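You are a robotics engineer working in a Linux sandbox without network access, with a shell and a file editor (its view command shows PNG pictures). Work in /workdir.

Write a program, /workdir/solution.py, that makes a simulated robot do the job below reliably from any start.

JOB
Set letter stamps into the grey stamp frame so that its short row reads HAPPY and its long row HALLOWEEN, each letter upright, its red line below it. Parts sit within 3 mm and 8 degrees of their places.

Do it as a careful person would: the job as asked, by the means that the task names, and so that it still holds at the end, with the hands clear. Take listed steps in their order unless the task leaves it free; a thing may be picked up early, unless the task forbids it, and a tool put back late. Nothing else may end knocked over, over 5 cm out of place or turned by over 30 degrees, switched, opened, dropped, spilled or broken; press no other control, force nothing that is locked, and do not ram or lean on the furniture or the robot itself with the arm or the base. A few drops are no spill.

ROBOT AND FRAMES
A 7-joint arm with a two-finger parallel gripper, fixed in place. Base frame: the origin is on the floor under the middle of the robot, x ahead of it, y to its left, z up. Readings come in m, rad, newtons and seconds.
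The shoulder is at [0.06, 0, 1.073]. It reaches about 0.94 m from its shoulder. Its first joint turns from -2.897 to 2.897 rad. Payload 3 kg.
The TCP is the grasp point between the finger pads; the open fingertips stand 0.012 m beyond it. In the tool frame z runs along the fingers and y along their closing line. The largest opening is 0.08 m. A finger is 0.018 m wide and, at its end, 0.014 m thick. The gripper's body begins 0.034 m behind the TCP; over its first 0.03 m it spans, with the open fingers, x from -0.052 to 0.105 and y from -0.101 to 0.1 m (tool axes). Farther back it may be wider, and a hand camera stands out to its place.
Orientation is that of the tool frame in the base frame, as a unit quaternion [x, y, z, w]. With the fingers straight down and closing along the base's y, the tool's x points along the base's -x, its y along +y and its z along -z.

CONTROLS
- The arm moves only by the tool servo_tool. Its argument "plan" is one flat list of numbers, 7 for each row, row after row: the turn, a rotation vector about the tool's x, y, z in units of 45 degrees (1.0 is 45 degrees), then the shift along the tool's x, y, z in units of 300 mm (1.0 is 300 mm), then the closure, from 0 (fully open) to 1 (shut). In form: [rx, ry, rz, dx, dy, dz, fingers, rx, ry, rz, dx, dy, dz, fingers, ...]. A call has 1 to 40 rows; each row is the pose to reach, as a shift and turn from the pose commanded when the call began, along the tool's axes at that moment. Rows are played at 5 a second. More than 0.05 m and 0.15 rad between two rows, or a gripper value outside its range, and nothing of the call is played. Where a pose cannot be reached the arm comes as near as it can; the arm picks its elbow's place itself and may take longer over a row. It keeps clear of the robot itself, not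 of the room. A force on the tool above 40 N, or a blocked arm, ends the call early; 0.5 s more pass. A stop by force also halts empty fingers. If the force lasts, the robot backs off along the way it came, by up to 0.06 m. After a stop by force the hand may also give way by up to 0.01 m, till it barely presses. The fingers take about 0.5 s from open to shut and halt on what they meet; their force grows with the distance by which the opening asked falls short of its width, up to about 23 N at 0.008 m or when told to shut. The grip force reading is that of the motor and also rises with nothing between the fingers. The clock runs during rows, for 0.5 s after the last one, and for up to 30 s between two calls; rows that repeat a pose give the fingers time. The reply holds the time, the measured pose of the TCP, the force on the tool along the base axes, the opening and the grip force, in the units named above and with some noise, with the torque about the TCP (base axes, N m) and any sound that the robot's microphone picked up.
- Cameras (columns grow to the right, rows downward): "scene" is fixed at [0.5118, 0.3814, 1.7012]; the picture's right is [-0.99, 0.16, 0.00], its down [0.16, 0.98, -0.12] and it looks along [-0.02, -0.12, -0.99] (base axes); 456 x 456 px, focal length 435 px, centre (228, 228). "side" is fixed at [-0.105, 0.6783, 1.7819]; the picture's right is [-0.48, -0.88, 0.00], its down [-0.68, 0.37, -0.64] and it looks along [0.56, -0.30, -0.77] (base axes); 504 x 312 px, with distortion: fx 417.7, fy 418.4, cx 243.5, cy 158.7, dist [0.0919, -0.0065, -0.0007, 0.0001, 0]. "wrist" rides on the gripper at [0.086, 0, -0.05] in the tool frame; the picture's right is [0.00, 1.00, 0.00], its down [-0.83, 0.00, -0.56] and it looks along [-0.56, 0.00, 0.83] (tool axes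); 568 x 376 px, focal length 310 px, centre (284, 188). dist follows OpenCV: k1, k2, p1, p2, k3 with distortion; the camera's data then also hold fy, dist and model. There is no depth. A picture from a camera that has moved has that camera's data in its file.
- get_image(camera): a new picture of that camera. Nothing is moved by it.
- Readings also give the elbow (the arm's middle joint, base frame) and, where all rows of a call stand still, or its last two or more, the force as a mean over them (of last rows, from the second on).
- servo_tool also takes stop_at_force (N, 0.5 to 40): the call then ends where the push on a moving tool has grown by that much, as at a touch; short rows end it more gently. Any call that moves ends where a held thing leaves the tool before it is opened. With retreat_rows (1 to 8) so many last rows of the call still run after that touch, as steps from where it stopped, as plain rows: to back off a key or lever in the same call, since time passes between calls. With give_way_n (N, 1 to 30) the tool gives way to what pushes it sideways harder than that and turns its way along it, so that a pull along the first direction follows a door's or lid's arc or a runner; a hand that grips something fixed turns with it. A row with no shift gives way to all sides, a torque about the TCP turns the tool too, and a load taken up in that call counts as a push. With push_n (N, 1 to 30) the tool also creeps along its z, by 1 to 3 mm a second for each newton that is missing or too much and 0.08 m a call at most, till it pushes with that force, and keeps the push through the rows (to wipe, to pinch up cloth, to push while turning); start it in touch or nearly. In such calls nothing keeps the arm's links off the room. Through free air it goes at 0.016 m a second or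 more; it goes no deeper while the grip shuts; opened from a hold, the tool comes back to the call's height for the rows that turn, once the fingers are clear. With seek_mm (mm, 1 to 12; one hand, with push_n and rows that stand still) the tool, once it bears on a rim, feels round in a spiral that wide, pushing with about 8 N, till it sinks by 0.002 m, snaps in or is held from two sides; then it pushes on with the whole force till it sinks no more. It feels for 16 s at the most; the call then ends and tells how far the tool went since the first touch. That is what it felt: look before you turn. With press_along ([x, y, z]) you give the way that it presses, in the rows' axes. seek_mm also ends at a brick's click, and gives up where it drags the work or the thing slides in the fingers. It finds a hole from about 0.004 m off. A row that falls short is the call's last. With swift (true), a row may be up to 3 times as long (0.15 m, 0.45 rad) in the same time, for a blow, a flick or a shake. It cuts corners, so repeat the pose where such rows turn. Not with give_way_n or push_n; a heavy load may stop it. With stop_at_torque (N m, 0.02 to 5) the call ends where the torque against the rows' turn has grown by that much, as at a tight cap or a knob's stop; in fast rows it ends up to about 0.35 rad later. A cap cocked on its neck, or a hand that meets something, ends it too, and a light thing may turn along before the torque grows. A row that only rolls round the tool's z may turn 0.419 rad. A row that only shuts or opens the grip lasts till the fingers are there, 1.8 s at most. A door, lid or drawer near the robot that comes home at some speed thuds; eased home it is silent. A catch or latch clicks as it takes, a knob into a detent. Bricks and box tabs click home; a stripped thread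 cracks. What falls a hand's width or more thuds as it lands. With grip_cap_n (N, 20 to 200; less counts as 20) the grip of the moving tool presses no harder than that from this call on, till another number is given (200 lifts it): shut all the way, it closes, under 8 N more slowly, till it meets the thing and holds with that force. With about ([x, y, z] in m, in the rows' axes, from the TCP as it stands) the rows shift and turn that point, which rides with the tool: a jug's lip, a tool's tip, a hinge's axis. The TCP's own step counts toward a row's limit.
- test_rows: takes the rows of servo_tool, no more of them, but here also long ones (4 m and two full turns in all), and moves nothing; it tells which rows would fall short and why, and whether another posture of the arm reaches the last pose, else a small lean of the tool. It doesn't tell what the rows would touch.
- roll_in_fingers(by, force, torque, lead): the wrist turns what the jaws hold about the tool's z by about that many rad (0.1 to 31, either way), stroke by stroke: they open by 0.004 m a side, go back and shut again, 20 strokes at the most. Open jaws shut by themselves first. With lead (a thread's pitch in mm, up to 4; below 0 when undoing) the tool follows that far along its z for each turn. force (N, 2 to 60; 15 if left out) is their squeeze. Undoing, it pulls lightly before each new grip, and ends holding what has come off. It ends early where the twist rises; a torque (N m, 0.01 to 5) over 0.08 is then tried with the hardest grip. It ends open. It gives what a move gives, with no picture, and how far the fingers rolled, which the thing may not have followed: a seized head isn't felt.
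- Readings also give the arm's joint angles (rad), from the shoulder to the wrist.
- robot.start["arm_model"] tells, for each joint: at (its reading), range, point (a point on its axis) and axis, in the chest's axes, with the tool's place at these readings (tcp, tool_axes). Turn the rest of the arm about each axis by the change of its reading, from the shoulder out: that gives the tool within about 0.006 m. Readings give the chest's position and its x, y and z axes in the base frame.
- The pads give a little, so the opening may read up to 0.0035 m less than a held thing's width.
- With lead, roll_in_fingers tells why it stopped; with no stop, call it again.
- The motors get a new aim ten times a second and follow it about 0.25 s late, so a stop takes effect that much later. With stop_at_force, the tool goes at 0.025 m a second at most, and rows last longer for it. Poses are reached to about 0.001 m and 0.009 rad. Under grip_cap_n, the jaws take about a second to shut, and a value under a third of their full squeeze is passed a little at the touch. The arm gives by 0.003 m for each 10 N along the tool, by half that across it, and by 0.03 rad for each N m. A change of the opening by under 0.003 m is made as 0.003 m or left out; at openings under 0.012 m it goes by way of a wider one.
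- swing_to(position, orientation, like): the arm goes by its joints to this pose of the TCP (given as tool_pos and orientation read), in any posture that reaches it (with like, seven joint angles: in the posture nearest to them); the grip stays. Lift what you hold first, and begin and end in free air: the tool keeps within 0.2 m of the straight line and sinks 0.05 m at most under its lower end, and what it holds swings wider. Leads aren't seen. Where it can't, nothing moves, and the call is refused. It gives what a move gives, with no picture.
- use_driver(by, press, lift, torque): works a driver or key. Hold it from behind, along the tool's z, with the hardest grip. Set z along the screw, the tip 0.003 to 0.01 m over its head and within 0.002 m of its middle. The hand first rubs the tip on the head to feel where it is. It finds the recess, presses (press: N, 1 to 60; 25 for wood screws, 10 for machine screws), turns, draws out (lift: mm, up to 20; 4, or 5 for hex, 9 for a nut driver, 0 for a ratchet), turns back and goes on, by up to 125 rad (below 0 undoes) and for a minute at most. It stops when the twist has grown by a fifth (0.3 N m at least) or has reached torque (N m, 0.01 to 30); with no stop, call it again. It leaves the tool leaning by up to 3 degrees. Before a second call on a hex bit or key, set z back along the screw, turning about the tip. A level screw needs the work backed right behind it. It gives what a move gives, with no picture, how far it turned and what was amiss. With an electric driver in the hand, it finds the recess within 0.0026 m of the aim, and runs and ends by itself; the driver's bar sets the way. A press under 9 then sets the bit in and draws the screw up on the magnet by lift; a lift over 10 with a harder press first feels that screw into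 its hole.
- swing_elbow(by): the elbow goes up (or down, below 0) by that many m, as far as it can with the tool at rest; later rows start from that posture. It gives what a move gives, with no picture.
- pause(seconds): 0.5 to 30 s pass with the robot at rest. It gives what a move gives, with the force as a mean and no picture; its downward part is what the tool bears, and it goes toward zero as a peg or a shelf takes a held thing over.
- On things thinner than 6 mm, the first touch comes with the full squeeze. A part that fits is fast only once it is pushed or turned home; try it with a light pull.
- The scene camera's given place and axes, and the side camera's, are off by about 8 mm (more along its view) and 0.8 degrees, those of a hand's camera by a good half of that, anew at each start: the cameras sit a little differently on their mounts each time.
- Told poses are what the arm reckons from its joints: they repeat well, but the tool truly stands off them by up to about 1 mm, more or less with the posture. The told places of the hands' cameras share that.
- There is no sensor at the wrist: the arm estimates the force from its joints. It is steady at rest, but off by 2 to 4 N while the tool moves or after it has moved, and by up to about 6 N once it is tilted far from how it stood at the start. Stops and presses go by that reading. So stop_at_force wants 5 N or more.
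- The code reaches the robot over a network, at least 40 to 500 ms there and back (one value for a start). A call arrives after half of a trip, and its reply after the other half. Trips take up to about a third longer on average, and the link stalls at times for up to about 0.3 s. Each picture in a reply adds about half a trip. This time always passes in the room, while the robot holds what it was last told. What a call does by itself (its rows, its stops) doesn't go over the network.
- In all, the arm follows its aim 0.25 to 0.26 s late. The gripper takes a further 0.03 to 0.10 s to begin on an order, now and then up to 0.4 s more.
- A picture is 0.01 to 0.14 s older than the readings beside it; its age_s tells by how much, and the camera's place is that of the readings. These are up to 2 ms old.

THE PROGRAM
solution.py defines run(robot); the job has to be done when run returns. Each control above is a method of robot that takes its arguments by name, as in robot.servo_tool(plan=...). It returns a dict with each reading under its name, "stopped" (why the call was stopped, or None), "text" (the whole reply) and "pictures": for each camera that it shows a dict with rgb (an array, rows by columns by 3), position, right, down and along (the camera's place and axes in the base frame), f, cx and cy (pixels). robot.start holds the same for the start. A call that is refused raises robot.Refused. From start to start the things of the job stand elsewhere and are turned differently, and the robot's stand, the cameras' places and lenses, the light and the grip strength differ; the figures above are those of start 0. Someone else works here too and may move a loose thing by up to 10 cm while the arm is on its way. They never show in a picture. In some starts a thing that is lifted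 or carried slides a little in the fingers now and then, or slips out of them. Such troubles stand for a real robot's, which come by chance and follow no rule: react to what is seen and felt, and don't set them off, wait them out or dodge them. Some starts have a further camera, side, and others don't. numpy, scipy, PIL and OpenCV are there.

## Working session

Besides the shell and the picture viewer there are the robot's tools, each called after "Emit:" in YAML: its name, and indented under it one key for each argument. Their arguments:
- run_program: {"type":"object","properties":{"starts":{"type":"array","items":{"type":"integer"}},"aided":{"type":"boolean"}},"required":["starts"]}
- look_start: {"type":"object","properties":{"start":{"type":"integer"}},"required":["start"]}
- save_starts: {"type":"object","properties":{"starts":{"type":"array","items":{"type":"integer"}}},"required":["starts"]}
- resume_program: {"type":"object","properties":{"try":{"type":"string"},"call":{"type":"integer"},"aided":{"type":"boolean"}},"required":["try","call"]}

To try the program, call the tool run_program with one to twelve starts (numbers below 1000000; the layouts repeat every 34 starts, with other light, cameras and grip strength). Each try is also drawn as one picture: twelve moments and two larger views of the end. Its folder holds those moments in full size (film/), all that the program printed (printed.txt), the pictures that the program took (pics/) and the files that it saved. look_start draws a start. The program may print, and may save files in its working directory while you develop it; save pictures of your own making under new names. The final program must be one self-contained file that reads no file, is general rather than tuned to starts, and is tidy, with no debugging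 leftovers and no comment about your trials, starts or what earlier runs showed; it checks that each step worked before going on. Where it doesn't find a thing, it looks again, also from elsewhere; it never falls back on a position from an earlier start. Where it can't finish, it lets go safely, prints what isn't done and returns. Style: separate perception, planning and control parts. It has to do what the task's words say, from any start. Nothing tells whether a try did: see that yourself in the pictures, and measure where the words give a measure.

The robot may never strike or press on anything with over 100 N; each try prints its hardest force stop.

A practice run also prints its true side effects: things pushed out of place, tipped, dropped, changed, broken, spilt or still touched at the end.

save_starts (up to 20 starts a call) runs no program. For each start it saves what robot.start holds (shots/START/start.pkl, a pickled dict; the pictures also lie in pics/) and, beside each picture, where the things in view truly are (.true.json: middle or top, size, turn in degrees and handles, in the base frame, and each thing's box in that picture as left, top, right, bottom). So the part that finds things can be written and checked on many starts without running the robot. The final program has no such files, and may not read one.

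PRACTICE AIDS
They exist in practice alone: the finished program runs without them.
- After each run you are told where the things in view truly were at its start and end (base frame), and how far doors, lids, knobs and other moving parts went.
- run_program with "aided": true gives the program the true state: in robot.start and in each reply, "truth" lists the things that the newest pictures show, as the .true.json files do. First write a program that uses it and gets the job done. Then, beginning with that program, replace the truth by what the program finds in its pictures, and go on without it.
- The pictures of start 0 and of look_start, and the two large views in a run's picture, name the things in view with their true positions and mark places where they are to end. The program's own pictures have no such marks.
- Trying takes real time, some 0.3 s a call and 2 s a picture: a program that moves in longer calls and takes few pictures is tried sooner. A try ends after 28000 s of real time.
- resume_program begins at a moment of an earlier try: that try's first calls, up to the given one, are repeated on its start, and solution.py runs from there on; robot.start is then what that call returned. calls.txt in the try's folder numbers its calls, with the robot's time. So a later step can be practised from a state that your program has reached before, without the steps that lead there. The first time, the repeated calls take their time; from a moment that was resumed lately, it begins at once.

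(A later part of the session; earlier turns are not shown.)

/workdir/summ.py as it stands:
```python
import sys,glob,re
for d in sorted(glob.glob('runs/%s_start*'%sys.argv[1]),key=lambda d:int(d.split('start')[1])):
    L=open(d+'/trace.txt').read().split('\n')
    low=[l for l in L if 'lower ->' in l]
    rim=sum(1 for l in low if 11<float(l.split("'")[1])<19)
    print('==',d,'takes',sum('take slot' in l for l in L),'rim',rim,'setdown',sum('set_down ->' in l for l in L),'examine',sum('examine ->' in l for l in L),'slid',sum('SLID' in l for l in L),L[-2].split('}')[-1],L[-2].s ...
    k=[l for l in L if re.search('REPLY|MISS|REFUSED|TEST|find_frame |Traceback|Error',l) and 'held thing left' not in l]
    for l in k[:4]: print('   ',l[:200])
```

Emit:
run_program:
  starts: [2,5,6,8,9,11,19,26]
  aided: true

```text
start 2: the program ran to its end; ended at 466 s after 256 calls; force stops 0; side effects: none; picture: runs/015_start2/film.png
truly, at the start (base frame, m): stamp frame middle [0.444, 0.55, 0.748], turned -45.0 degrees; letter h stamp middle [0.583, 0.645, 0.757], turned -160.0 degrees; letter a stamp middle [0.098, 0.627, 0.757], turned -30.0 degrees; letter p stamp middle [0.299, 0.523, 0.757], turned -3.0 degrees; letter p stamp middle [0.593, 0.293, 0.764], turned -45.0 degrees; letter y stamp middle [0.253, 0.506, 0.757], turned -1.0 degrees; letter h stamp middle [0.444, 0.26, 0.757], turned -141.0 degrees; letter a stamp middle [0.64, 0.607, 0.757], turned -61.0 degrees; letter l stamp middle [0.487, 0.679, 0.757], turned -154.0 degrees; letter l stamp middle [0.626, 0.326, 0.764], turned -45.0 degrees; letter o stamp middle [0.253, 0.699, 0.764], turned -33.0 degrees; letter w stamp middle [0.519, 0.199, 0.757], turned 169.0 degrees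; letter e stamp middle [0.203, 0.555, 0.757], turned 0.0 degrees; letter e stamp middle [0.38, 0.44, 0.757], turned 36.0 degrees; letter n stamp middle [0.593, 0.359, 0.764], turned 135.0 degrees; letter s stamp middle [0.559, 0.326, 0.764], turned -45.0 degrees
truly, at the end (base frame, m): stamp frame middle [0.444, 0.55, 0.748], turned -45.0 degrees; letter h stamp middle [0.354, 0.612, 0.758], turned -46.0 degrees; letter a stamp middle [0.445, 0.589, 0.758], turned -45.0 degrees; letter p stamp middle [0.464, 0.57, 0.758], turned -45.0 degrees; letter p stamp middle [0.483, 0.551, 0.758], turned -45.0 degrees; letter y stamp middle [0.502, 0.532, 0.758], turned -46.0 degrees; letter h stamp middle [0.425, 0.608, 0.758], turned -45.0 degrees; letter a stamp middle [0.373, 0.594, 0.758], turned -46.0 degrees; letter l stamp middle [0.391, 0.574, 0.758], turned -45.0 degrees; letter l stamp middle [0.41, 0.555, 0.758], turned -45.0 degrees; letter o stamp middle [0.43, 0.536, 0.758], turned -45.0 degrees; letter w stamp middle [0.449, 0.517, 0.758], turned -46.0 degrees; letter e stamp middle [0.487, 0.479, 0.758], turned -45.0 degrees; letter e stamp middle [0.468, 0.498, 0.758], turned -45.0 degrees; letter n stamp middle [0.507, 0.46, 0.758], turned -46.0 degrees; letter s stamp middle [0.559, 0.326, 0.764], turned -45.0 degrees
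[256] Done: the frame reads HAPPY / HALLOWEEN.

start 5: the program ran to its end; ended at 426 s after 260 calls; force stops 0; side effects: none; picture: runs/015_start5/film.png
truly, at the start (base frame, m): stamp frame middle [0.513, 0.462, 0.748], turned -46.0 degrees; letter h stamp middle [0.563, 0.543, 0.757], turned -77.0 degrees; letter a stamp middle [0.568, 0.623, 0.757], turned -110.0 degrees; letter p stamp middle [0.315, 0.735, 0.757], turned 38.0 degrees; letter p stamp middle [0.663, 0.222, 0.764], turned -45.0 degrees; letter y stamp middle [0.369, 0.399, 0.757], turned -11.0 degrees; letter h stamp middle [0.591, 0.156, 0.757], turned -4.0 degrees; letter a stamp middle [0.411, 0.342, 0.757], turned -158.0 degrees; letter l stamp middle [0.314, 0.439, 0.757], turned -83.0 degrees; letter l stamp middle [0.697, 0.255, 0.764], turned -45.0 degrees; letter o stamp middle [0.325, 0.624, 0.764], turned -45.0 degrees; letter w stamp middle [0.425, 0.263, 0.757], turned -139.0 degrees; letter e stamp middle [0.434, 0.671, 0.757], turned -128.0 degrees; letter e stamp middle [0.441, 0.379, 0.757], turned 37.0 degrees; letter n stamp middle [0.663, 0.288, 0.764], turned 135.0 degrees; letter t stamp middle [0.292, 0.591, 0.764], turned -45.0 degrees
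truly, at the end (base frame, m): stamp frame middle [0.513, 0.462, 0.748], turned -46.0 degrees; letter h stamp middle [0.496, 0.521, 0.758], turned -46.0 degrees; letter a stamp middle [0.443, 0.507, 0.758], turned -46.0 degrees; letter p stamp middle [0.552, 0.462, 0.758], turned -46.0 degrees; letter p stamp middle [0.533, 0.482, 0.758], turned -46.0 degrees; letter y stamp middle [0.571, 0.443, 0.758], turned -46.0 degrees; letter h stamp middle [0.424, 0.527, 0.758], turned -46.0 degrees; letter a stamp middle [0.515, 0.502, 0.758], turned -46.0 degrees; letter l stamp middle [0.461, 0.488, 0.758], turned -46.0 degrees; letter l stamp middle [0.48, 0.468, 0.758], turned -46.0 degrees; letter o stamp middle [0.499, 0.449, 0.758], turned -46.0 degrees; letter w stamp middle [0.517, 0.429, 0.758], turned -46.0 degrees; letter e stamp middle [0.554, 0.39, 0.758], turned -45.0 degrees; letter e stamp middle [0.536, 0.409, 0.758], turned -46.0 degrees; letter n stamp middle [0.573, 0.371, 0.758], turned -46.0 degrees; letter s stamp middle [0.63, 0.255, 0.764], turned -45.0 degrees
[260] Done: the frame reads HAPPY / HALLOWEEN.

start 6: the program ran to its end; ended at 493 s after 247 calls; force stops 0; side effects: none; picture: runs/015_start6/film.png
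truly, at the start (base frame, m): stamp frame middle [0.462, 0.363, 0.748], turned -45.0 degrees; letter h stamp middle [0.475, 0.211, 0.757], turned -45.0 degrees; letter a stamp middle [0.445, 0.629, 0.757], turned 12.0 degrees; letter p stamp middle [0.566, 0.505, 0.757], turned 158.0 degrees; letter p stamp middle [0.628, 0.116, 0.764], turned -45.0 degrees; letter y stamp middle [0.436, 0.572, 0.757], turned 151.0 degrees; letter h stamp middle [0.522, 0.086, 0.757], turned -54.0 degrees; letter a stamp middle [0.592, 0.372, 0.757], turned -90.0 degrees; letter l stamp middle [0.394, 0.615, 0.757], turned -55.0 degrees; letter l stamp middle [0.661, 0.149, 0.764], turned -45.0 degrees; letter o stamp middle [0.288, 0.522, 0.764], turned -45.0 degrees; letter w stamp middle [0.728, 0.374, 0.757], turned 105.0 degrees; letter e stamp middle [0.191, 0.379, 0.757], turned 141.0 degrees; letter e stamp middle [0.627, 0.331, 0.757], turned -161.0 degrees; letter n stamp middle [0.628, 0.182, 0.764], turned 135.0 degrees; letter t stamp middle [0.255, 0.489, 0.764], turned -45.0 degrees
truly, at the end (base frame, m): stamp frame middle [0.462, 0.363, 0.748], turned -45.0 degrees; letter h stamp middle [0.444, 0.421, 0.758], turned -45.0 degrees; letter a stamp middle [0.391, 0.406, 0.758], turned -45.0 degrees; letter p stamp middle [0.482, 0.383, 0.758], turned -45.0 degrees; letter p stamp middle [0.501, 0.364, 0.758], turned -46.0 degrees; letter y stamp middle [0.52, 0.345, 0.758], turned -45.0 degrees; letter h stamp middle [0.371, 0.425, 0.758], turned -45.0 degrees; letter a stamp middle [0.463, 0.402, 0.758], turned -46.0 degrees; letter l stamp middle [0.41, 0.387, 0.758], turned -45.0 degrees; letter l stamp middle [0.43, 0.368, 0.758], turned -45.0 degrees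; letter o stamp middle [0.448, 0.349, 0.758], turned -45.0 degrees; letter w stamp middle [0.468, 0.33, 0.758], turned -45.0 degrees; letter e stamp middle [0.486, 0.311, 0.758], turned -45.0 degrees; letter e stamp middle [0.505, 0.292, 0.758], turned -45.0 degrees; letter n stamp middle [0.525, 0.273, 0.758], turned -45.0 degrees; letter s stamp middle [0.595, 0.149, 0.764], turned -45.0 degrees
[247] Done: the frame reads HAPPY / HALLOWEEN.

start 8: the program ran to its end; ended at 506 s after 295 calls; force stops 0; side effects: none; picture: runs/015_start8/film.png
truly, at the start (base frame, m): stamp frame middle [0.585, 0.409, 0.748], turned -45.0 degrees; letter h stamp middle [0.434, 0.438, 0.757], turned 114.0 degrees; letter a stamp middle [0.6, 0.574, 0.757], turned -86.0 degrees; letter p stamp middle [0.624, 0.515, 0.757], turned -96.0 degrees; letter p stamp middle [0.743, 0.147, 0.764], turned -40.0 degrees; letter y stamp middle [0.329, 0.358, 0.757], turned -156.0 degrees; letter h stamp middle [0.669, 0.125, 0.757], turned -177.0 degrees; letter a stamp middle [0.586, 0.186, 0.757], turned -120.0 degrees; letter l stamp middle [0.484, 0.369, 0.757], turned 108.0 degrees; letter l stamp middle [0.773, 0.183, 0.764], turned -40.0 degrees; letter o stamp middle [0.395, 0.563, 0.764], turned -36.0 degrees; letter w stamp middle [0.532, 0.225, 0.757], turned -89.0 degrees; letter e stamp middle [0.538, 0.667, 0.757], turned 53.0 degrees; letter e stamp middle [0.44, 0.274, 0.757], turned -157.0 degrees; letter n stamp middle [0.737, 0.214, 0.764], turned 140.0 degrees; letter t stamp middle [0.367, 0.525, 0.764], turned -36.0 degrees
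truly, at the end (base frame, m): stamp frame middle [0.585, 0.409, 0.748], turned -45.0 degrees; letter h stamp middle [0.568, 0.467, 0.758], turned -45.0 degrees; letter a stamp middle [0.586, 0.448, 0.758], turned -45.0 degrees; letter p stamp middle [0.605, 0.429, 0.758], turned -45.0 degrees; letter p stamp middle [0.624, 0.409, 0.758], turned -45.0 degrees; letter y stamp middle [0.643, 0.391, 0.758], turned -45.0 degrees; letter h stamp middle [0.495, 0.471, 0.758], turned -45.0 degrees; letter a stamp middle [0.515, 0.452, 0.758], turned -45.0 degrees; letter l stamp middle [0.552, 0.414, 0.758], turned -45.0 degrees; letter l stamp middle [0.533, 0.433, 0.758], turned -45.0 degrees; letter o stamp middle [0.571, 0.395, 0.758], turned -45.0 degrees; letter w stamp middle [0.59, 0.376, 0.758], turned -45.0 degrees; letter e stamp middle [0.629, 0.338, 0.758], turned -45.0 degrees; letter e stamp middle [0.61, 0.357, 0.758], turned -45.0 degrees; letter n stamp middle [0.648, 0.319, 0.758], turned -45.0 degrees; letter s stamp middle [0.707, 0.178, 0.764], turned -40.0 degrees
[43] At letter 1 (H) of HAPPY: the H is not where it stood.
[295] Done: the frame reads HAPPY / HALLOWEEN.

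start 9: the program ran to its end; ended at 660 s after 319 calls; force stops 0; side effects: none; picture: runs/015_start9/film.png
truly, at the start (base frame, m): stamp frame middle [0.512, 0.39, 0.748], turned -47.0 degrees; letter h stamp middle [0.319, 0.322, 0.757], turned -121.0 degrees; letter a stamp middle [0.343, 0.676, 0.757], turned 102.0 degrees; letter p stamp middle [0.381, 0.334, 0.757], turned 163.0 degrees; letter p stamp middle [0.663, 0.151, 0.764], turned -45.0 degrees; letter y stamp middle [0.422, 0.315, 0.757], turned 119.0 degrees; letter h stamp middle [0.724, 0.427, 0.757], turned -149.0 degrees; letter a stamp middle [0.607, 0.502, 0.757], turned -77.0 degrees; letter l stamp middle [0.264, 0.429, 0.757], turned 145.0 degrees; letter l stamp middle [0.697, 0.185, 0.764], turned -45.0 degrees; letter o stamp middle [0.307, 0.561, 0.764], turned -39.0 degrees; letter w stamp middle [0.572, 0.538, 0.757], turned -138.0 degrees; letter e stamp middle [0.348, 0.382, 0.757], turned 48.0 degrees; letter e stamp middle [0.795, 0.255, 0.757], turned 46.0 degrees; letter n stamp middle [0.663, 0.218, 0.764], turned 135.0 degrees; letter s stamp middle [0.63, 0.185, 0.764], turned -45.0 degrees
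truly, at the end (base frame, m): stamp frame middle [0.512, 0.39, 0.748], turned -47.0 degrees; letter h stamp middle [0.496, 0.448, 0.758], turned -47.0 degrees; letter a stamp middle [0.442, 0.435, 0.758], turned -46.0 degrees; letter p stamp middle [0.532, 0.409, 0.758], turned -47.0 degrees; letter p stamp middle [0.551, 0.389, 0.758], turned -46.0 degrees; letter y stamp middle [0.569, 0.37, 0.758], turned -46.0 degrees; letter h stamp middle [0.423, 0.455, 0.758], turned -47.0 degrees; letter a stamp middle [0.513, 0.429, 0.758], turned -47.0 degrees; letter l stamp middle [0.46, 0.416, 0.758], turned -47.0 degrees; letter l stamp middle [0.479, 0.396, 0.758], turned -47.0 degrees; letter o stamp middle [0.497, 0.376, 0.758], turned -46.0 degrees; letter w stamp middle [0.516, 0.356, 0.758], turned -46.0 degrees; letter e stamp middle [0.534, 0.337, 0.758], turned -46.0 degrees; letter e stamp middle [0.553, 0.318, 0.758], turned -47.0 degrees; letter n stamp middle [0.571, 0.297, 0.758], turned -47.0 degrees; letter s stamp middle [0.63, 0.185, 0.764], turned -45.0 degrees
[319] Done: the frame reads HAPPY / HALLOWEEN.

start 11: the program ran to its end; ended at 625 s after 309 calls; force stops 0; side effects: none; picture: runs/015_start11/film.png
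truly, at the start (base frame, m): stamp frame middle [0.548, 0.365, 0.748], turned -41.0 degrees; letter h stamp middle [0.664, 0.446, 0.757], turned -59.0 degrees; letter a stamp middle [0.38, 0.367, 0.757], turned -48.0 degrees; letter p stamp middle [0.327, 0.335, 0.757], turned 133.0 degrees; letter p stamp middle [0.699, 0.116, 0.764], turned -45.0 degrees; letter y stamp middle [0.464, 0.172, 0.757], turned -47.0 degrees; letter h stamp middle [0.474, 0.304, 0.757], turned 141.0 degrees; letter a stamp middle [0.771, 0.434, 0.757], turned 72.0 degrees; letter l stamp middle [0.568, 0.613, 0.757], turned 169.0 degrees; letter l stamp middle [0.732, 0.149, 0.764], turned -45.0 degrees; letter o stamp middle [0.359, 0.522, 0.764], turned -45.0 degrees; letter w stamp middle [0.569, 0.489, 0.757], turned -135.0 degrees; letter e stamp middle [0.407, 0.241, 0.757], turned -26.0 degrees; letter e stamp middle [0.516, 0.125, 0.757], turned -30.0 degrees; letter n stamp middle [0.699, 0.182, 0.764], turned 135.0 degrees; letter s stamp middle [0.665, 0.149, 0.764], turned -45.0 degrees
truly, at the end (base frame, m): stamp frame middle [0.548, 0.365, 0.748], turned -41.0 degrees; letter h stamp middle [0.525, 0.422, 0.758], turned -42.0 degrees; letter a stamp middle [0.546, 0.404, 0.758], turned -43.0 degrees; letter p stamp middle [0.566, 0.386, 0.758], turned -41.0 degrees; letter p stamp middle [0.586, 0.369, 0.758], turned -41.0 degrees; letter y stamp middle [0.607, 0.351, 0.758], turned -41.0 degrees; letter h stamp middle [0.453, 0.421, 0.758], turned -42.0 degrees; letter a stamp middle [0.473, 0.403, 0.758], turned -42.0 degrees; letter l stamp middle [0.494, 0.385, 0.758], turned -42.0 degrees; letter l stamp middle [0.514, 0.368, 0.758], turned -42.0 degrees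; letter o stamp middle [0.534, 0.35, 0.758], turned -41.0 degrees; letter w stamp middle [0.555, 0.333, 0.758], turned -42.0 degrees; letter e stamp middle [0.596, 0.297, 0.758], turned -42.0 degrees; letter e stamp middle [0.575, 0.315, 0.758], turned -42.0 degrees; letter n stamp middle [0.616, 0.279, 0.758], turned -42.0 degrees; letter s stamp middle [0.665, 0.149, 0.764], turned -45.0 degrees
[53] At letter 1 (H) of HAPPY: the H is not where it stood.
[309] Done: the frame reads HAPPY / HALLOWEEN.

start 19: the program ran to its end; ended at 513 s after 291 calls; force stops 0; side effects: none; picture: runs/015_start19/film.png
truly, at the start (base frame, m): stamp frame middle [0.542, 0.432, 0.748], turned -44.0 degrees; letter h stamp middle [0.598, 0.52, 0.757], turned 62.0 degrees; letter a stamp middle [0.509, 0.695, 0.757], turned -66.0 degrees; letter p stamp middle [0.483, 0.346, 0.757], turned 69.0 degrees; letter p stamp middle [0.709, 0.182, 0.764], turned -44.0 degrees; letter y stamp middle [0.3, 0.458, 0.757], turned 44.0 degrees; letter h stamp middle [0.477, 0.257, 0.757], turned 50.0 degrees; letter a stamp middle [0.496, 0.207, 0.757], turned 117.0 degrees; letter l stamp middle [0.584, 0.704, 0.757], turned 158.0 degrees; letter l stamp middle [0.742, 0.216, 0.764], turned -44.0 degrees; letter o stamp middle [0.337, 0.588, 0.764], turned -50.0 degrees; letter w stamp middle [0.409, 0.378, 0.757], turned 97.0 degrees; letter e stamp middle [0.585, 0.629, 0.757], turned -120.0 degrees; letter e stamp middle [0.321, 0.394, 0.757], turned 5.0 degrees; letter n stamp middle [0.708, 0.248, 0.764], turned 136.0 degrees
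truly, at the end (base frame, m): stamp frame middle [0.542, 0.432, 0.748], turned -44.0 degrees; letter h stamp middle [0.522, 0.49, 0.758], turned -44.0 degrees; letter a stamp middle [0.469, 0.474, 0.758], turned -44.0 degrees; letter p stamp middle [0.58, 0.433, 0.758], turned -44.0 degrees; letter p stamp middle [0.561, 0.452, 0.758], turned -43.0 degrees; letter y stamp middle [0.6, 0.414, 0.758], turned -44.0 degrees; letter h stamp middle [0.45, 0.492, 0.758], turned -44.0 degrees; letter a stamp middle [0.541, 0.471, 0.758], turned -44.0 degrees; letter l stamp middle [0.508, 0.436, 0.758], turned -43.0 degrees; letter l stamp middle [0.488, 0.455, 0.758], turned -44.0 degrees; letter o stamp middle [0.528, 0.418, 0.758], turned -43.0 degrees; letter w stamp middle [0.547, 0.399, 0.758], turned -43.0 degrees; letter e stamp middle [0.586, 0.361, 0.758], turned -44.0 degrees; letter e stamp middle [0.566, 0.38, 0.758], turned -44.0 degrees; letter n stamp middle [0.605, 0.343, 0.758], turned -43.0 degrees; letter s stamp middle [0.675, 0.214, 0.764], turned -44.0 degrees
[205] At letter 6 (W) of HALLOWEEN: the W is not where it stood.
[291] Done: the frame reads HAPPY / HALLOWEEN.

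start 26: the program ran to its end; ended at 466 s after 275 calls; force stops 0; side effects: none; picture: runs/015_start26/film.png
truly, at the start (base frame, m): stamp frame middle [0.475, 0.584, 0.748], turned -44.0 degrees; letter h stamp middle [0.35, 0.461, 0.757], turned -123.0 degrees; letter a stamp middle [0.518, 0.731, 0.757], turned 53.0 degrees; letter p stamp middle [0.461, 0.725, 0.757], turned 24.0 degrees; letter p stamp middle [0.628, 0.328, 0.764], turned -45.0 degrees; letter y stamp middle [0.334, 0.522, 0.757], turned -120.0 degrees; letter h stamp middle [0.474, 0.436, 0.757], turned 6.0 degrees; letter a stamp middle [0.38, 0.532, 0.757], turned 125.0 degrees; letter l stamp middle [0.276, 0.546, 0.757], turned 42.0 degrees; letter l stamp middle [0.661, 0.361, 0.764], turned -45.0 degrees; letter o stamp middle [0.289, 0.734, 0.764], turned -45.0 degrees; letter w stamp middle [0.5, 0.353, 0.757], turned -33.0 degrees; letter e stamp middle [0.244, 0.584, 0.757], turned -48.0 degrees; letter e stamp middle [0.475, 0.302, 0.757], turned 128.0 degrees; letter n stamp middle [0.628, 0.395, 0.764], turned 135.0 degrees; letter t stamp middle [0.255, 0.701, 0.764], turned -45.0 degrees
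truly, at the end (base frame, m): stamp frame middle [0.475, 0.584, 0.748], turned -44.0 degrees; letter h stamp middle [0.383, 0.644, 0.758], turned -44.0 degrees; letter a stamp middle [0.403, 0.626, 0.758], turned -44.0 degrees; letter p stamp middle [0.514, 0.586, 0.758], turned -44.0 degrees; letter p stamp middle [0.495, 0.605, 0.758], turned -44.0 degrees; letter y stamp middle [0.533, 0.567, 0.758], turned -44.0 degrees; letter h stamp middle [0.456, 0.642, 0.758], turned -44.0 degrees; letter a stamp middle [0.476, 0.623, 0.758], turned -43.0 degrees; letter l stamp middle [0.422, 0.607, 0.758], turned -43.0 degrees; letter l stamp middle [0.442, 0.589, 0.758], turned -44.0 degrees; letter o stamp middle [0.461, 0.57, 0.758], turned -44.0 degrees; letter w stamp middle [0.481, 0.551, 0.758], turned -44.0 degrees; letter e stamp middle [0.5, 0.533, 0.758], turned -44.0 degrees; letter e stamp middle [0.519, 0.514, 0.758], turned -44.0 degrees; letter n stamp middle [0.539, 0.495, 0.758], turned -44.0 degrees; letter s stamp middle [0.595, 0.361, 0.764], turned -45.0 degrees
[47] At letter 1 (H) of HAPPY: the H is not where it stood.
[275] Done: the frame reads HAPPY / HALLOWEEN.
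```

```bash
cd /workdir && python3 summ.py 015
```

```text
== runs/015_start2 takes 15 rim 0 setdown 1 examine 0 slid 0  cpu 38 real 362 256 466s
== runs/015_start5 takes 15 rim 1 setdown 1 examine 0 slid 3  cpu 40 real 343 260 426s
== runs/015_start6 takes 14 rim 0 setdown 0 examine 1 slid 0  cpu 38 real 368 247 492s
== runs/015_start8 takes 17 rim 3 setdown 2 examine 2 slid 0  cpu 53 real 414 295 506s
== runs/015_start9 takes 16 rim 3 setdown 2 examine 1 slid 0  cpu 50 real 501 319 660s
== runs/015_start11 takes 17 rim 2 setdown 2 examine 2 slid 3  cpu 54 real 477 309 625s
== runs/015_start19 takes 17 rim 0 setdown 2 examine 1 slid 0  cpu 49 real 406 291 513s
== runs/015_start26 takes 16 rim 0 setdown 1 examine 2 slid 0  cpu 43 real 353 275 466s
```

```bash
cd /workdir && cat build.sh && wc -l src/* && cat devtail.py
```

```text
cat src/[a-y]_*.py > lib.py
if [ "$1" = final ]; then cp lib.py solution.py; else cat lib.py devtail.py > solution.py; fi
python3 -c "import solution"
  147 src/a_common.py
  190 src/b_view.py
  146 src/c_plates.py
  150 src/d_letters.py
  140 src/e_stamps.py
   85 src/f_overview.py
  107 src/g_bench.py
   79 src/h_kin.py
   84 src/i_room.py
  162 src/j_plan.py
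  138 src/m_control.py
  411 src/p_job.py
 1839 total


# ---- development tracing (not part of the final program) ----
import time as _time, pickle as _pickle, traceback as _tb
_run=run; STOP_AT=900
def run(robot):
    out=open('trace.txt','w'); jo=open('joints.txt','w'); S=dict(n=0,truth=[],job=None)
    def log(*a):
        out.write('%d %.0fs '%(S['n'],S.get('clock',0))+' '.join(str(x) for x in a)+'\n'); out.flush()
    def mm(p): return np.round(np.asarray(p)*1000,1).tolist()
    def ts(t): return 'r%.3f tw%.0f ln%.0f z%.4f sp%.0f'%(flat_distance(place(t),SHOULDER),twist_of(t)/DEG,lean_of(t)/DEG,t[2,3],spare_reach(t)*1000)
    def hs(h): return '%s p%.1f'%(mm(place(h)),upright_lean(h)/DEG)
    class R:
        Refused=robot.Refused; start=robot.start
        def __getattr__(s,k):
            def f(**kw):
                try: r=getattr(robot,k)(**kw)
                except robot.Refused as e: log('  REFUSED',k,str(e)[:200]); raise
                S['n']+=1; S['clock']=r.get('clock',S.get('clock',0))
                if r.get('truth'): S['truth']=r['truth']
                if 'joint angles' in r and k!='get_image':
                    t=make_pose(r['tool_pos'],Rotation.from_quat(r['orientation']).as_matrix())
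                    jo.write('%d %s az%.0f %s q%s el%.2f op%.1f %s\n'%(S['n'],k[:5],azimuth_of(place(t))/DEG,ts(t),np.round(r['joint angles'],2).tolist(),r['elbow'][2],r['opening']*1000,r['stopped'] or '')); jo.flush()
                if S['n']>=STOP_AT: raise SystemExit
                if k in('servo_tool','swing_to') and ((r['stopped'] and 'stop_at_force' not in kw) or any(w in r['text'] for w in ('thud','reach','40 N','left','blocked','sound'))): log('  REPLY',r['stopped'],[l for l in r['text'].split('\n') if l.split(':')[0] not in ('clock','orientation','moment','elbow','chest position','chest axes','joint angles')])
                if k=='test_rows' and 'would fall short' in r and 'row' in str(r['would fall short']): log('  TEST',r['text'][:300].replace('\n',' | '))
                return r
            return f
    def wrapm(owner,name,after=None,before=None):
        g=globals(); f=getattr(owner,name) if owner else g[name]
        def w(*a,**k):
            if before: log(name,before(*a,**k))
            t=_time.process_time(); r=f(*a,**k); T[name]=T.get(name,0)+_time.process_time()-t
            if after: log(' ',name,'->',after(r,*a,**k))
            return r
        setattr(owner,name,w) if owner else g.__setitem__(name,w)
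    T={}
    def tr(p):
        c=[t for t in S['truth'] if 'letter' in t['name'] and flat_distance(t['centre'],p)<.03]
        return [(t['name'][7],t['centre'],t['yaw'],t['tilt']) for t in c]
    wrapm(Job,'calibrate',lambda r,j,f:(S.__setitem__('job',j),r and len(r),mm(motion_vector(j.arm.corrections['wrist'])),j.bench and mm(place(j.bench.frame.pose)),np.save('corr.npy',j.arm.corrections['wrist']))[1:4])
    wrapm(Job,'take_overview',lambda r,j:(len(j.bench.overview.racks),len(j.bench.overview.leads)))
    wrapm(Job,'survey',lambda r,j,p:(''.join(sorted(s.letter or '?' for s in j.bench.stamps)),j.bench.missing()))
    wrapm(Job,'examine',lambda r,j,p,*a:(mm(p),''.join(sorted(s.letter or '?' for s in j.bench.stamps)),j.bench.missing(),[(t['name'][7],t['centre'],t['yaw'],t['tilt']) for t in S['truth'] if t.get('tilt')]))
    wrapm(Job,'take',lambda r,j,s,g,k:('open',j.arm.opening,hs(j.hold),mm(place(s.pose)),round(yaw_of(s.pose)/DEG,1),tr(place(s.pose))),lambda j,s,g,k:'slot %d %s %s op%.0f cost %.2f %s'%(k,s.letter or '?',ts(g.tool),g.opening*1000,g.cost,hs(g.hold)))
    af=Arm.follow
    def af2(a,poses,**k):
        r=af(a,poses,**k)
        if not r and not k: log('  MISS',ts(poses[-1]),mm(motion_vector(inv(poses[-1])@a.pose)),a.reading['text'].split('chest axes')[1].split('\n',1)[1:])
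        return r
    Arm.follow=af2
    wrapm(Job,'insert',lambda r,j,k:r)
    wrapm(Job,'set_down',lambda r,j:ts(j.arm.pose))
    wrapm(Job,'find_frame',None,lambda j:'')
    wrapm(Job,'check_frame',lambda r,j:j.bench.open_slots())
    wrapm(Job,'confirm',lambda r,j,k:[(s.letter,mm(motion_vector(inv(j.bench.slot_pose(k))@s.pose))) for s in j.bench.stamps_near(j.bench.frame.sockets[k],.012)])
    wrapm(Arm,'lower',lambda r,a,*x,**k:('%.1f'%(r*1000),bool(a.reading['stopped']),a.reading['force'],'foot off',mm(transform(inv(x[0])@a.pose,[0,0,.03])[:2])))
    wrapm(Bench,'move_frame',None,lambda b,p:(mm(motion_vector(inv(b.frame.pose)@p)[[0,1,2,5]]),'share %.2f'%S['share']))
    ff=fit_frame; fs=fit_stamp; S['fits']=[]
    def ff2(*a):
        r=ff(*a); S['share']=r[1]; return r
    def fs2(*a):
        r=fs(*a); S['fits']=S['fits'][-1:]+[r]; return r
    globals().update(fit_frame=ff2,fit_stamp=fs2)
    bs=HoldTracker.best_slide; S['bs']=[]
    def bs2(*a):
        r=bs(*a); S['bs'].append(r); return r
    HoldTracker.best_slide=bs2
    def dump(kind,v,t,h):
        _pickle.dump(dict(kind=kind,rgb=v.rgb.astype(np.uint8),told=v.told,c=v.correction,lens=v.lens,tool=t,hold=h,truth=tr(place(t)),frame=S['job'].bench.frame.pose,ftruth=[x for x in S['truth'] if 'frame' in x['name']]),open('hold_%03d.pkl'%S['n'],'wb')); return ''
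    wrapm(HoldTracker,'__init__',lambda r,s,v,t,e:(hs(e),hs(s.first_hold),dump('ref',v,t,e)))
    wrapm(HoldTracker,'measure',lambda r,s,v,t:(['%s %.2f'%(np.round(S['bs'][i][0]/[MM,MM,DEG],1).tolist(),S['bs'][i][1]) for i in (-7,-6,-1)],hs(r),'' if np.allclose(r,s.first_hold) else 'SLID',[(mm(transform(inv(t),c[1])),c[3]) for c in tr(place(t)) if c[1][2]>.78],dump('cur',v,t,r)))
    wrapm(None,'find_fallen',lambda r,*a:(a[-1],'%.2f'%S['fits'][-1][1],mm(place(S['fits'][-1][0])),S['fits'][-1][0][:3,2].round(2)))
    for n in ('plan_grasp','plan_views','find_faces'): wrapm(None,n)
    wrapm(Obstacles,'passage')
    import builtins
    globals()['print']=lambda *a:(builtins.print('[%d]'%S['n'],*a),log('PRINT',*a))
    t0=_time.time()
    try: _run(R())
    except SystemExit: pass
    except Exception: log(_tb.format_exc()); raise
    finally: log('times',{k:round(v,1) for k,v in T.items()},'cpu %.0f real %.0f'%(_time.process_time(),_time.time()-t0))
```

```bash
cd /workdir && cat src/p_job.py
```

```text
# ======================================================================================
# The job
# ======================================================================================

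# (twist, lean, distance, place along the frame) of the views that calibrate the hand camera
CALIBRATION_VIEWS = [(0, 0, 0.25, 0), (-90, 0, 0.24, -0.03), (-90, -20, 0.22, 0.05),
                     (0, 10, 0.21, 0.07), (0, -10, 0.21, -0.07), (90, 15, 0.2, 0.04),
                     (90, -20, 0.22, -0.04), (180, 0, 0.22, 0)]
LOOKING_DISTANCE = 0.2
PARKING_RADIUS = 0.4
READY_RADIUS = 0.62
STEPS_PER_SLOT = 10
ROUNDS = 3
# offsets along and across the row, in mm, at which a stamp is tried on its socket
NUDGES = [(0, 0), (0, 0), (1.5, 0), (-1.5, 0), (0, 1.5), (0, -1.5), (3, 0), (-3, 0)]


def slot_name(slot):
    word, first = (SHORT_WORD, 0) if slot < len(SHORT_WORD) else (LONG_WORD, len(SHORT_WORD))
    return f"letter {slot - first + 1} ({TEXT[slot]}) of {word}"


@contextmanager
def reporting(context):
    """Prints a setback and goes on."""
    try:
        yield
    except Setback as setback:
        print(f"{context}: {setback}.")


class Job:
    def __init__(self, robot):
        self.arm = Arm(robot)
        self.safe_height = self.arm.pose[2, 3]
        self.bench = None
        self.hold = None        # the held stamp's pose in the tool frame
        self.tracker = None     # and what measures that pose
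        self.last_seen = []     # places where stamps went missing
        self.written_off = 0    # stamps that a full search didn't find
        self.surveyed = False

    # ---- moving --------------------------------------------------------------------------

    def swing_high(self, azimuth, radius, twist=0.0):
        arm = self.arm
        if arm.aim[2, 3] < self.safe_height - 0.02:
            arm.rise(self.safe_height - arm.aim[2, 3])
        arm.swing(tool_pose(around_shoulder(azimuth, radius, self.safe_height), azimuth + twist))

    def travel(self, goal, opening=None):
        """Goes over the things on the table to the goal. Tells whether it got there.

        The opening changes once the fingers are clear.
        """
        arm, obstacles = self.arm, Obstacles(self.bench)
        if opening is not None and abs(opening - arm.asked_opening) > MM:
            if not obstacles.passable(arm.aim, arm.opening):
                arm.rise(obstacles.above(arm.aim, FULL_OPENING)[2, 3] - arm.aim[2, 3])
            arm.asked_opening = opening
        for untangle in (arm.contorted, True):
            if untangle:
                self.swing_high(azimuth_of(place(arm.aim)), READY_RADIUS, twist_of(goal) / 2)
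                self.feel_hold()
            width = max(arm.opening, arm.asked_opening)
            arrived = arm.move(obstacles.passage(arm.aim, goal, width, self.hold))
            self.feel_hold()
            if arrived or untangle:
                return arrived

    def go_to(self, goal, opening=None):
        if not self.travel(goal, opening):
            raise Setback(f"a move ended early ({self.arm.reading['stopped'] or 'out of reach'})")

    def parked_views(self):
        """Scene pictures with the arm out of the way, to one side and to the other."""
        middle = azimuth_of(transform(self.arm.view("scene").pose, UP))
        side = 1 if azimuth_of(place(self.arm.aim)) > middle else -1
        for azimuth in middle + np.array([side, -side]) * 55 * DEG:
            self.swing_high(azimuth, PARKING_RADIUS)
            yield self.arm.view("scene")
        self.swing_high(azimuth + side * 30 * DEG, READY_RADIUS)

    # ---- looking -------------------------------------------------------------------------

    def get_bearings(self):
        """Finds the frame, calibrates both cameras on it and takes stock of the table."""
        self.arm.asked_opening = FULL_OPENING
        for view in chain([self.arm.view("scene")], self.parked_views(), self.parked_views()):
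            found = plates_in_overview(view, FRAME, np.arange(0.6, 0.95, 0.08), 3, 0.6)
            views = self.calibrate(frame_in_overview(view, found[0].pose)) if found else None
            if views:
                break
        else:
            raise Setback("the stamp frame was not found")
        self.take_overview()
        for view in views[::2]:
            self.bench.note_faces(view, place(self.bench.frame.pose), 0.2)

    def calibrate(self, frame):
        """Looks at the frame from all sides. Gives the views if they agree on where it is."""
        arm, views, poses = self.arm, [], []
        self.swing_high(azimuth_of(place(frame)), READY_RADIUS)
        for twist, lean, distance, along in CALIBRATION_VIEWS:
            goal = aiming_pose(arm.mount, transform(frame, [along, 0, 0]),
                               azimuth_of(place(frame)) + twist * DEG, lean * DEG, distance)
            if not within_reach(goal, 6 * MM) or not arm.move(route(arm.aim, goal)):
                continue
            view = arm.look()
            pose = frame_near(view, frame, 40 * MM)
            if pose is not None:
                views.append(view)
                poses.append(pose)
                frame = poses[0]
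        if len(views) < 5:
            return None
        correction, frame = calibrate_camera(views, poses)
        if min(fit_frame(view, frame, MM)[1] for view in views) < 0.4:
            return None
        arm.corrections["wrist"] = correction
        self.bench = Bench(frame)
        self.safe_height = self.bench.z + 0.24
        return views

    def take_overview(self):
        bench, overviews = self.bench, []
        for view in self.parked_views():
            score, plate = search_plate_near(view, bench.frame, 50 * MM)
            if bench.overview is None and score > 0.6:
                error = bench.frame.pose @ inv(frame_in_overview(view, plate.pose))
                view.correction = inv(view.told) @ error @ view.pose
            overviews.append(Overview(view, bench.frame))
        bench.overview = best = max(overviews, key=lambda overview: overview.bare.sum())
        self.arm.corrections["scene"] = best.view.correction
        bench.forget([stamp for stamp in bench.stamps
                      if best.at(best.openness, place(stamp.pose)) > HEAD / 2])

    def look_at(self, point, count=1, distance=LOOKING_DISTANCE):
        """Views of a place on the table from as many sides."""
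        arm, views = self.arm, []
        like = tool_pose(place(arm.aim), heading_of(arm.aim), -12 * DEG)
        target = np.r_[point[:2], self.bench.z + HEAD]
        for pose in plan_views(self.bench, arm.mount, target, distance, like, count):
            self.travel(pose, FULL_OPENING if self.hold is None else None)
            views.append(arm.look())
        return views

    def survey(self, points):
        """Reads the standing stamps at these places."""
        points = sorted(points, key=azimuth_of)
        while points:
            group = [point for point in points if flat_distance(point, points[0]) < 0.13]
            middle = (np.min(group, axis=0) + np.max(group, axis=0)) / 2
            points = points[1:]
            for view in self.look_at(middle):
                self.bench.note_faces(view, middle, 0.17)
                points = [point for point in points if not self.bench.stamps_near(point, HEAD)
                          and not view.shows_well(np.r_[point[:2], self.bench.z + 2 * HEAD])]

    def examine(self, point, half=60 * MM):
        """Finds out afresh what stands or lies round a place."""
        bench, views = self.bench, self.look_at(point, 3)
        if not views:
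            return
        seen = [stamp for view in views for stamp in bench.note_faces(view, point, 0.14)]
        gone = [stamp for stamp in bench.stamps_near(point, half) if stamp not in seen]
        bench.forget([stamp for stamp in gone if bench.slot_of(stamp) is None])
        for tilts in ((0, 90), (0, 90), (-70, -55, -40, -20, 20, 40)):
            if bench.missing() <= 0:
                break
            for view in views:
                bench.hide_stamps(view)
            pose = find_fallen(views, point, half, bench.ground, tilts)
            if pose is not None and not bench.hopeless(pose):
                bench.stamps.append(Stamp(pose))

    def search(self):
        """Looks further and further afield till all stamps are accounted for."""
        bench = self.bench

        def complete():
            return bench.missing() <= self.written_off

        def new_leads():
            return [lead for lead in bench.overview.leads if not bench.stamps_near(lead, 16 * MM)
                    and flat_distance(lead, SHOULDER) < 0.95]
        while self.last_seen and not complete():
            self.examine(self.last_seen.pop())
        self.last_seen = []
        if complete():
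            return
        if self.surveyed:
            self.take_overview()
        self.surveyed = True
        self.survey(new_leads() + [s for rack in bench.overview.racks for s in rack.sockets])
        for point in new_leads() + search_raster(bench):
            if complete():
                return
            self.examine(point)
        self.written_off = max(bench.missing(), 0)

    def track_frame(self, view):
        """Keeps up with the frame. Tells whether the view showed it where it was believed to be."""
        bench = self.bench
        bench.hide_stamps(view)
        pose, share = fit_frame(view, bench.frame.pose)
        if share > 0.45:
            bench.move_frame(pose)
        else:
            self.find_frame()
        return share > 0.45

    def find_frame(self):
        """Takes the frame's pose anew from overhead, in case that it has been moved."""
        bench = self.bench
        for distance, half in ((0.3, 0.14), (0.22, 0.02)):
            poses = [frame_near(view, bench.frame.pose, half)
                     for view in self.look_at(place(bench.frame.pose), 2, distance)]
            poses = [pose for pose in poses if pose is not None]
            if not poses:
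                raise Setback("the frame is not where it was")
            bench.move_frame(poses[-1])

    def check_hold(self):
        """Measures how the stamp sits in the fingers. Gives the view of what lies beyond them."""
        view = self.arm.view("wrist")
        self.hold = self.tracker.measure(view, self.arm.pose)
        view.hide(transform(self.arm.pose @ self.hold, STAMP_CORNERS), 4)
        return self.arm.hide_fingers(view)

    def check_frame(self):
        """Reads the stamps in the frame afresh."""
        bench, seen = self.bench, []
        for slot in (6, 2, 12):
            for view in self.look_at(bench.frame.sockets[slot], distance=0.18):
                seen += bench.note_faces(view, bench.frame.sockets[slot], 0.09)
                self.track_frame(view)
        unseen = [stamp for stamp in bench.stamps
                  if bench.slot_of(stamp) is not None and stamp not in seen]
        self.last_seen += [stamp.top for stamp in unseen]
        bench.forget(unseen)

    # ---- handling ------------------------------------------------------------------------

    def lose(self, stamp, why):
        self.bench.forget([stamp])
        self.last_seen.append(stamp.top)
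        raise Setback(why)

    def sight(self, stamp):
        """Reads a standing stamp from where the hand is. Gives the view and the face's place."""
        view = self.arm.look()
        if stamp not in self.bench.note_faces(view, stamp.top, 0.07):
            self.lose(stamp, f"the {stamp.letter} is not where it stood")
        return view, stamp.top

    def approach(self, stamp, grasp, slot):
        """Brings the open fingers just over a standing stamp by sight. Gives the final Grasp."""
        arm, bench = self.arm, self.bench
        for pose in plan_views(bench, arm.mount, stamp.top, 0.14, grasp.tool):
            self.travel(pose, grasp.opening)
        first = self.sight(stamp)
        grasp, planned = plan_grasp(bench, stamp, stamp.letter == TEXT[slot]), stamp.pose
        if grasp is None:
            raise Setback(f"there is no room to take the {stamp.letter}")
        close = shifted(grasp.tool, UP * 24 * MM)
        self.go_to(close, grasp.opening)
        if lean_of(close) < 12 * DEG:
            top = triangulate([first, self.sight(stamp)])
            if norm(top - first[1]) > 9 * MM or abs(yaw_of(inv(planned) @ stamp.pose)) > 4 * DEG:
                raise Setback(f"the {stamp.letter} has shifted")
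            stamp.pose = shifted(planned, top - first[1])
            grasp.tool = shifted(grasp.tool, top - first[1])
        return grasp

    def take(self, stamp, grasp, slot):
        arm, bench = self.arm, self.bench
        try:
            if not arm.can_reach(grasp.tool):
                raise Setback("a grasp is out of reach")
            if stamp.letter:
                grasp = self.approach(stamp, grasp, slot)
            else:
                self.go_to(Obstacles(bench).above(grasp.tool, grasp.opening), grasp.opening)
            if arm.lower(grasp.tool, touches=() if stamp.letter else (0,)) > 3 * MM:
                self.lose(stamp, "the hand met something on its way down")
            arm.grip(0)
            if not 0.85 * HEAD < arm.opening < grasp.opening - 2 * MM:
                arm.grip(grasp.opening)
                self.lose(stamp, "the fingers did not get hold of a stamp's head")
        except Setback:
            bench.failed_grasps.append(grasp.tool)
            raise
        self.tracker = HoldTracker(arm.view("wrist"), arm.pose, squared(inv(arm.pose) @ stamp.pose))
        self.hold = self.tracker.first_hold
        bench.forget([stamp])

    def insert(self, slot):
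        """Tries the held stamp on its socket, and lets go if it goes home. Tells whether it did."""
        arm, bench = self.arm, self.bench
        for nudge in NUDGES:
            seated = bench.slot_pose(slot) @ inv(self.hold)
            self.go_to(Obstacles(bench).above(seated, arm.opening, self.hold))
            if not self.track_frame(self.check_hold()):
                continue
            if not suits_slot(self.hold):
                break
            pressed = bench.slot_pose(slot) @ make_pose(np.r_[nudge, -1.5] * MM) @ inv(self.hold)
            short = arm.lower(pressed, touches=(MM, SHANK_LENGTH))
            self.feel_hold()
            if 4 * MM < short < SHANK_LENGTH - 3 * MM:
                short = arm.lower(pressed, touches=(MM, short), force=2 * TOUCH_FORCE)
            if short < 5 * MM:
                self.release(SLOT_OPENING)
                return True
        return False

    def feel_hold(self):
        """Makes sure that a stamp that was held is still in the fingers."""
        if self.hold is not None and self.arm.opening < HEAD / 2:
            self.release(SLOT_OPENING)
            raise Setback("the stamp slipped out of the fingers")

    def release(self, opening):
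        self.last_seen.append(place(self.arm.pose @ self.hold))
        self.arm.grip(opening)
        self.hold = None

    def confirm(self, slot):
        """Lifts the hand off a stamp that was just set, and reads it where it sits."""
        self.arm.rise(70 * MM)
        view = self.arm.look()
        self.bench.note_faces(view, self.bench.frame.sockets[slot], 0.8 * HEAD)
        self.track_frame(view)

    def set_down(self):
        """Puts the held stamp on an open part of the table, upright if the hold allows it."""
        arm, bench = self.arm, self.bench
        for spot, heading in islice(plan_rests(bench, self.hold, arm.aim), 12):
            rest = resting_pose(bench, self.hold, spot, heading)
            if not (arm.can_reach(rest)
                    and self.travel(Obstacles(bench).above(rest, arm.opening, self.hold))):
                continue
            bench.note_faces(self.check_hold(), spot, 0.1)
            rest = resting_pose(bench, self.hold, spot, heading)
            if Obstacles(bench).gap(hand_points(rest, RELEASE_OPENING, self.hold)) < 2 * MM:
                continue
            short = arm.lower(shifted(rest, -UP * 1.5 * MM), touches=(MM,))
            self.feel_hold()
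            if short < 7 * MM:
                self.release(RELEASE_OPENING)
                return spot
        lowest = transform(arm.aim @ self.hold, STAMP_CORNERS)[:, 2].min()
        arm.lower(shifted(arm.aim, UP * (bench.z - lowest)), touches=np.arange(0, 0.1, 5 * MM))
        self.release(SLOT_OPENING)
        raise Setback("no open place was found to put a stamp down")

    # ---- the whole -----------------------------------------------------------------------

    def advance(self, slot):
        """Handles one stamp for the sake of a slot. Tells whether there was one to handle."""
        if self.hold is None:
            stamp, grasp = choose_stamp(self.bench, slot)
            if stamp is None:
                return False
            self.take(stamp, grasp, slot)
            if stamp.letter == TEXT[slot] and suits_slot(self.hold) and self.insert(slot):
                self.confirm(slot)
                return True
        self.survey([self.set_down()])
        return True

    def fill(self, slot):
        for _ in range(STEPS_PER_SLOT):
            with reporting(f"At {slot_name(slot)}"):
                if self.hold is None:
                    self.search()
                if slot not in self.bench.open_slots() or not self.advance(slot):
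                    return

    def do(self):
        self.get_bearings()
        for _ in range(ROUNDS):
            self.written_off = 0
            for slot in self.bench.open_slots():
                self.fill(slot)
            self.check_frame()
            if not self.bench.open_slots():
                break

    def withdraw(self):
        """Puts down what is still held and lifts the hand clear."""
        if self.hold is not None:
            with reporting("At the end"):
                self.set_down()
        self.arm.rise(max(self.safe_height - self.arm.aim[2, 3], 0))

    def report(self):
        slots = self.bench.open_slots() if self.bench else range(len(TEXT))
        if not slots:
            print(f"Done: the frame reads {SHORT_WORD} / {LONG_WORD}.")
        for slot in slots:
            print(f"Not done: {slot_name(slot)} is not set.")


def run(robot):
    job = Job(robot)
    for step in (job.do, job.withdraw):
        with reporting("Stopped"):
            step()
    job.report()
```

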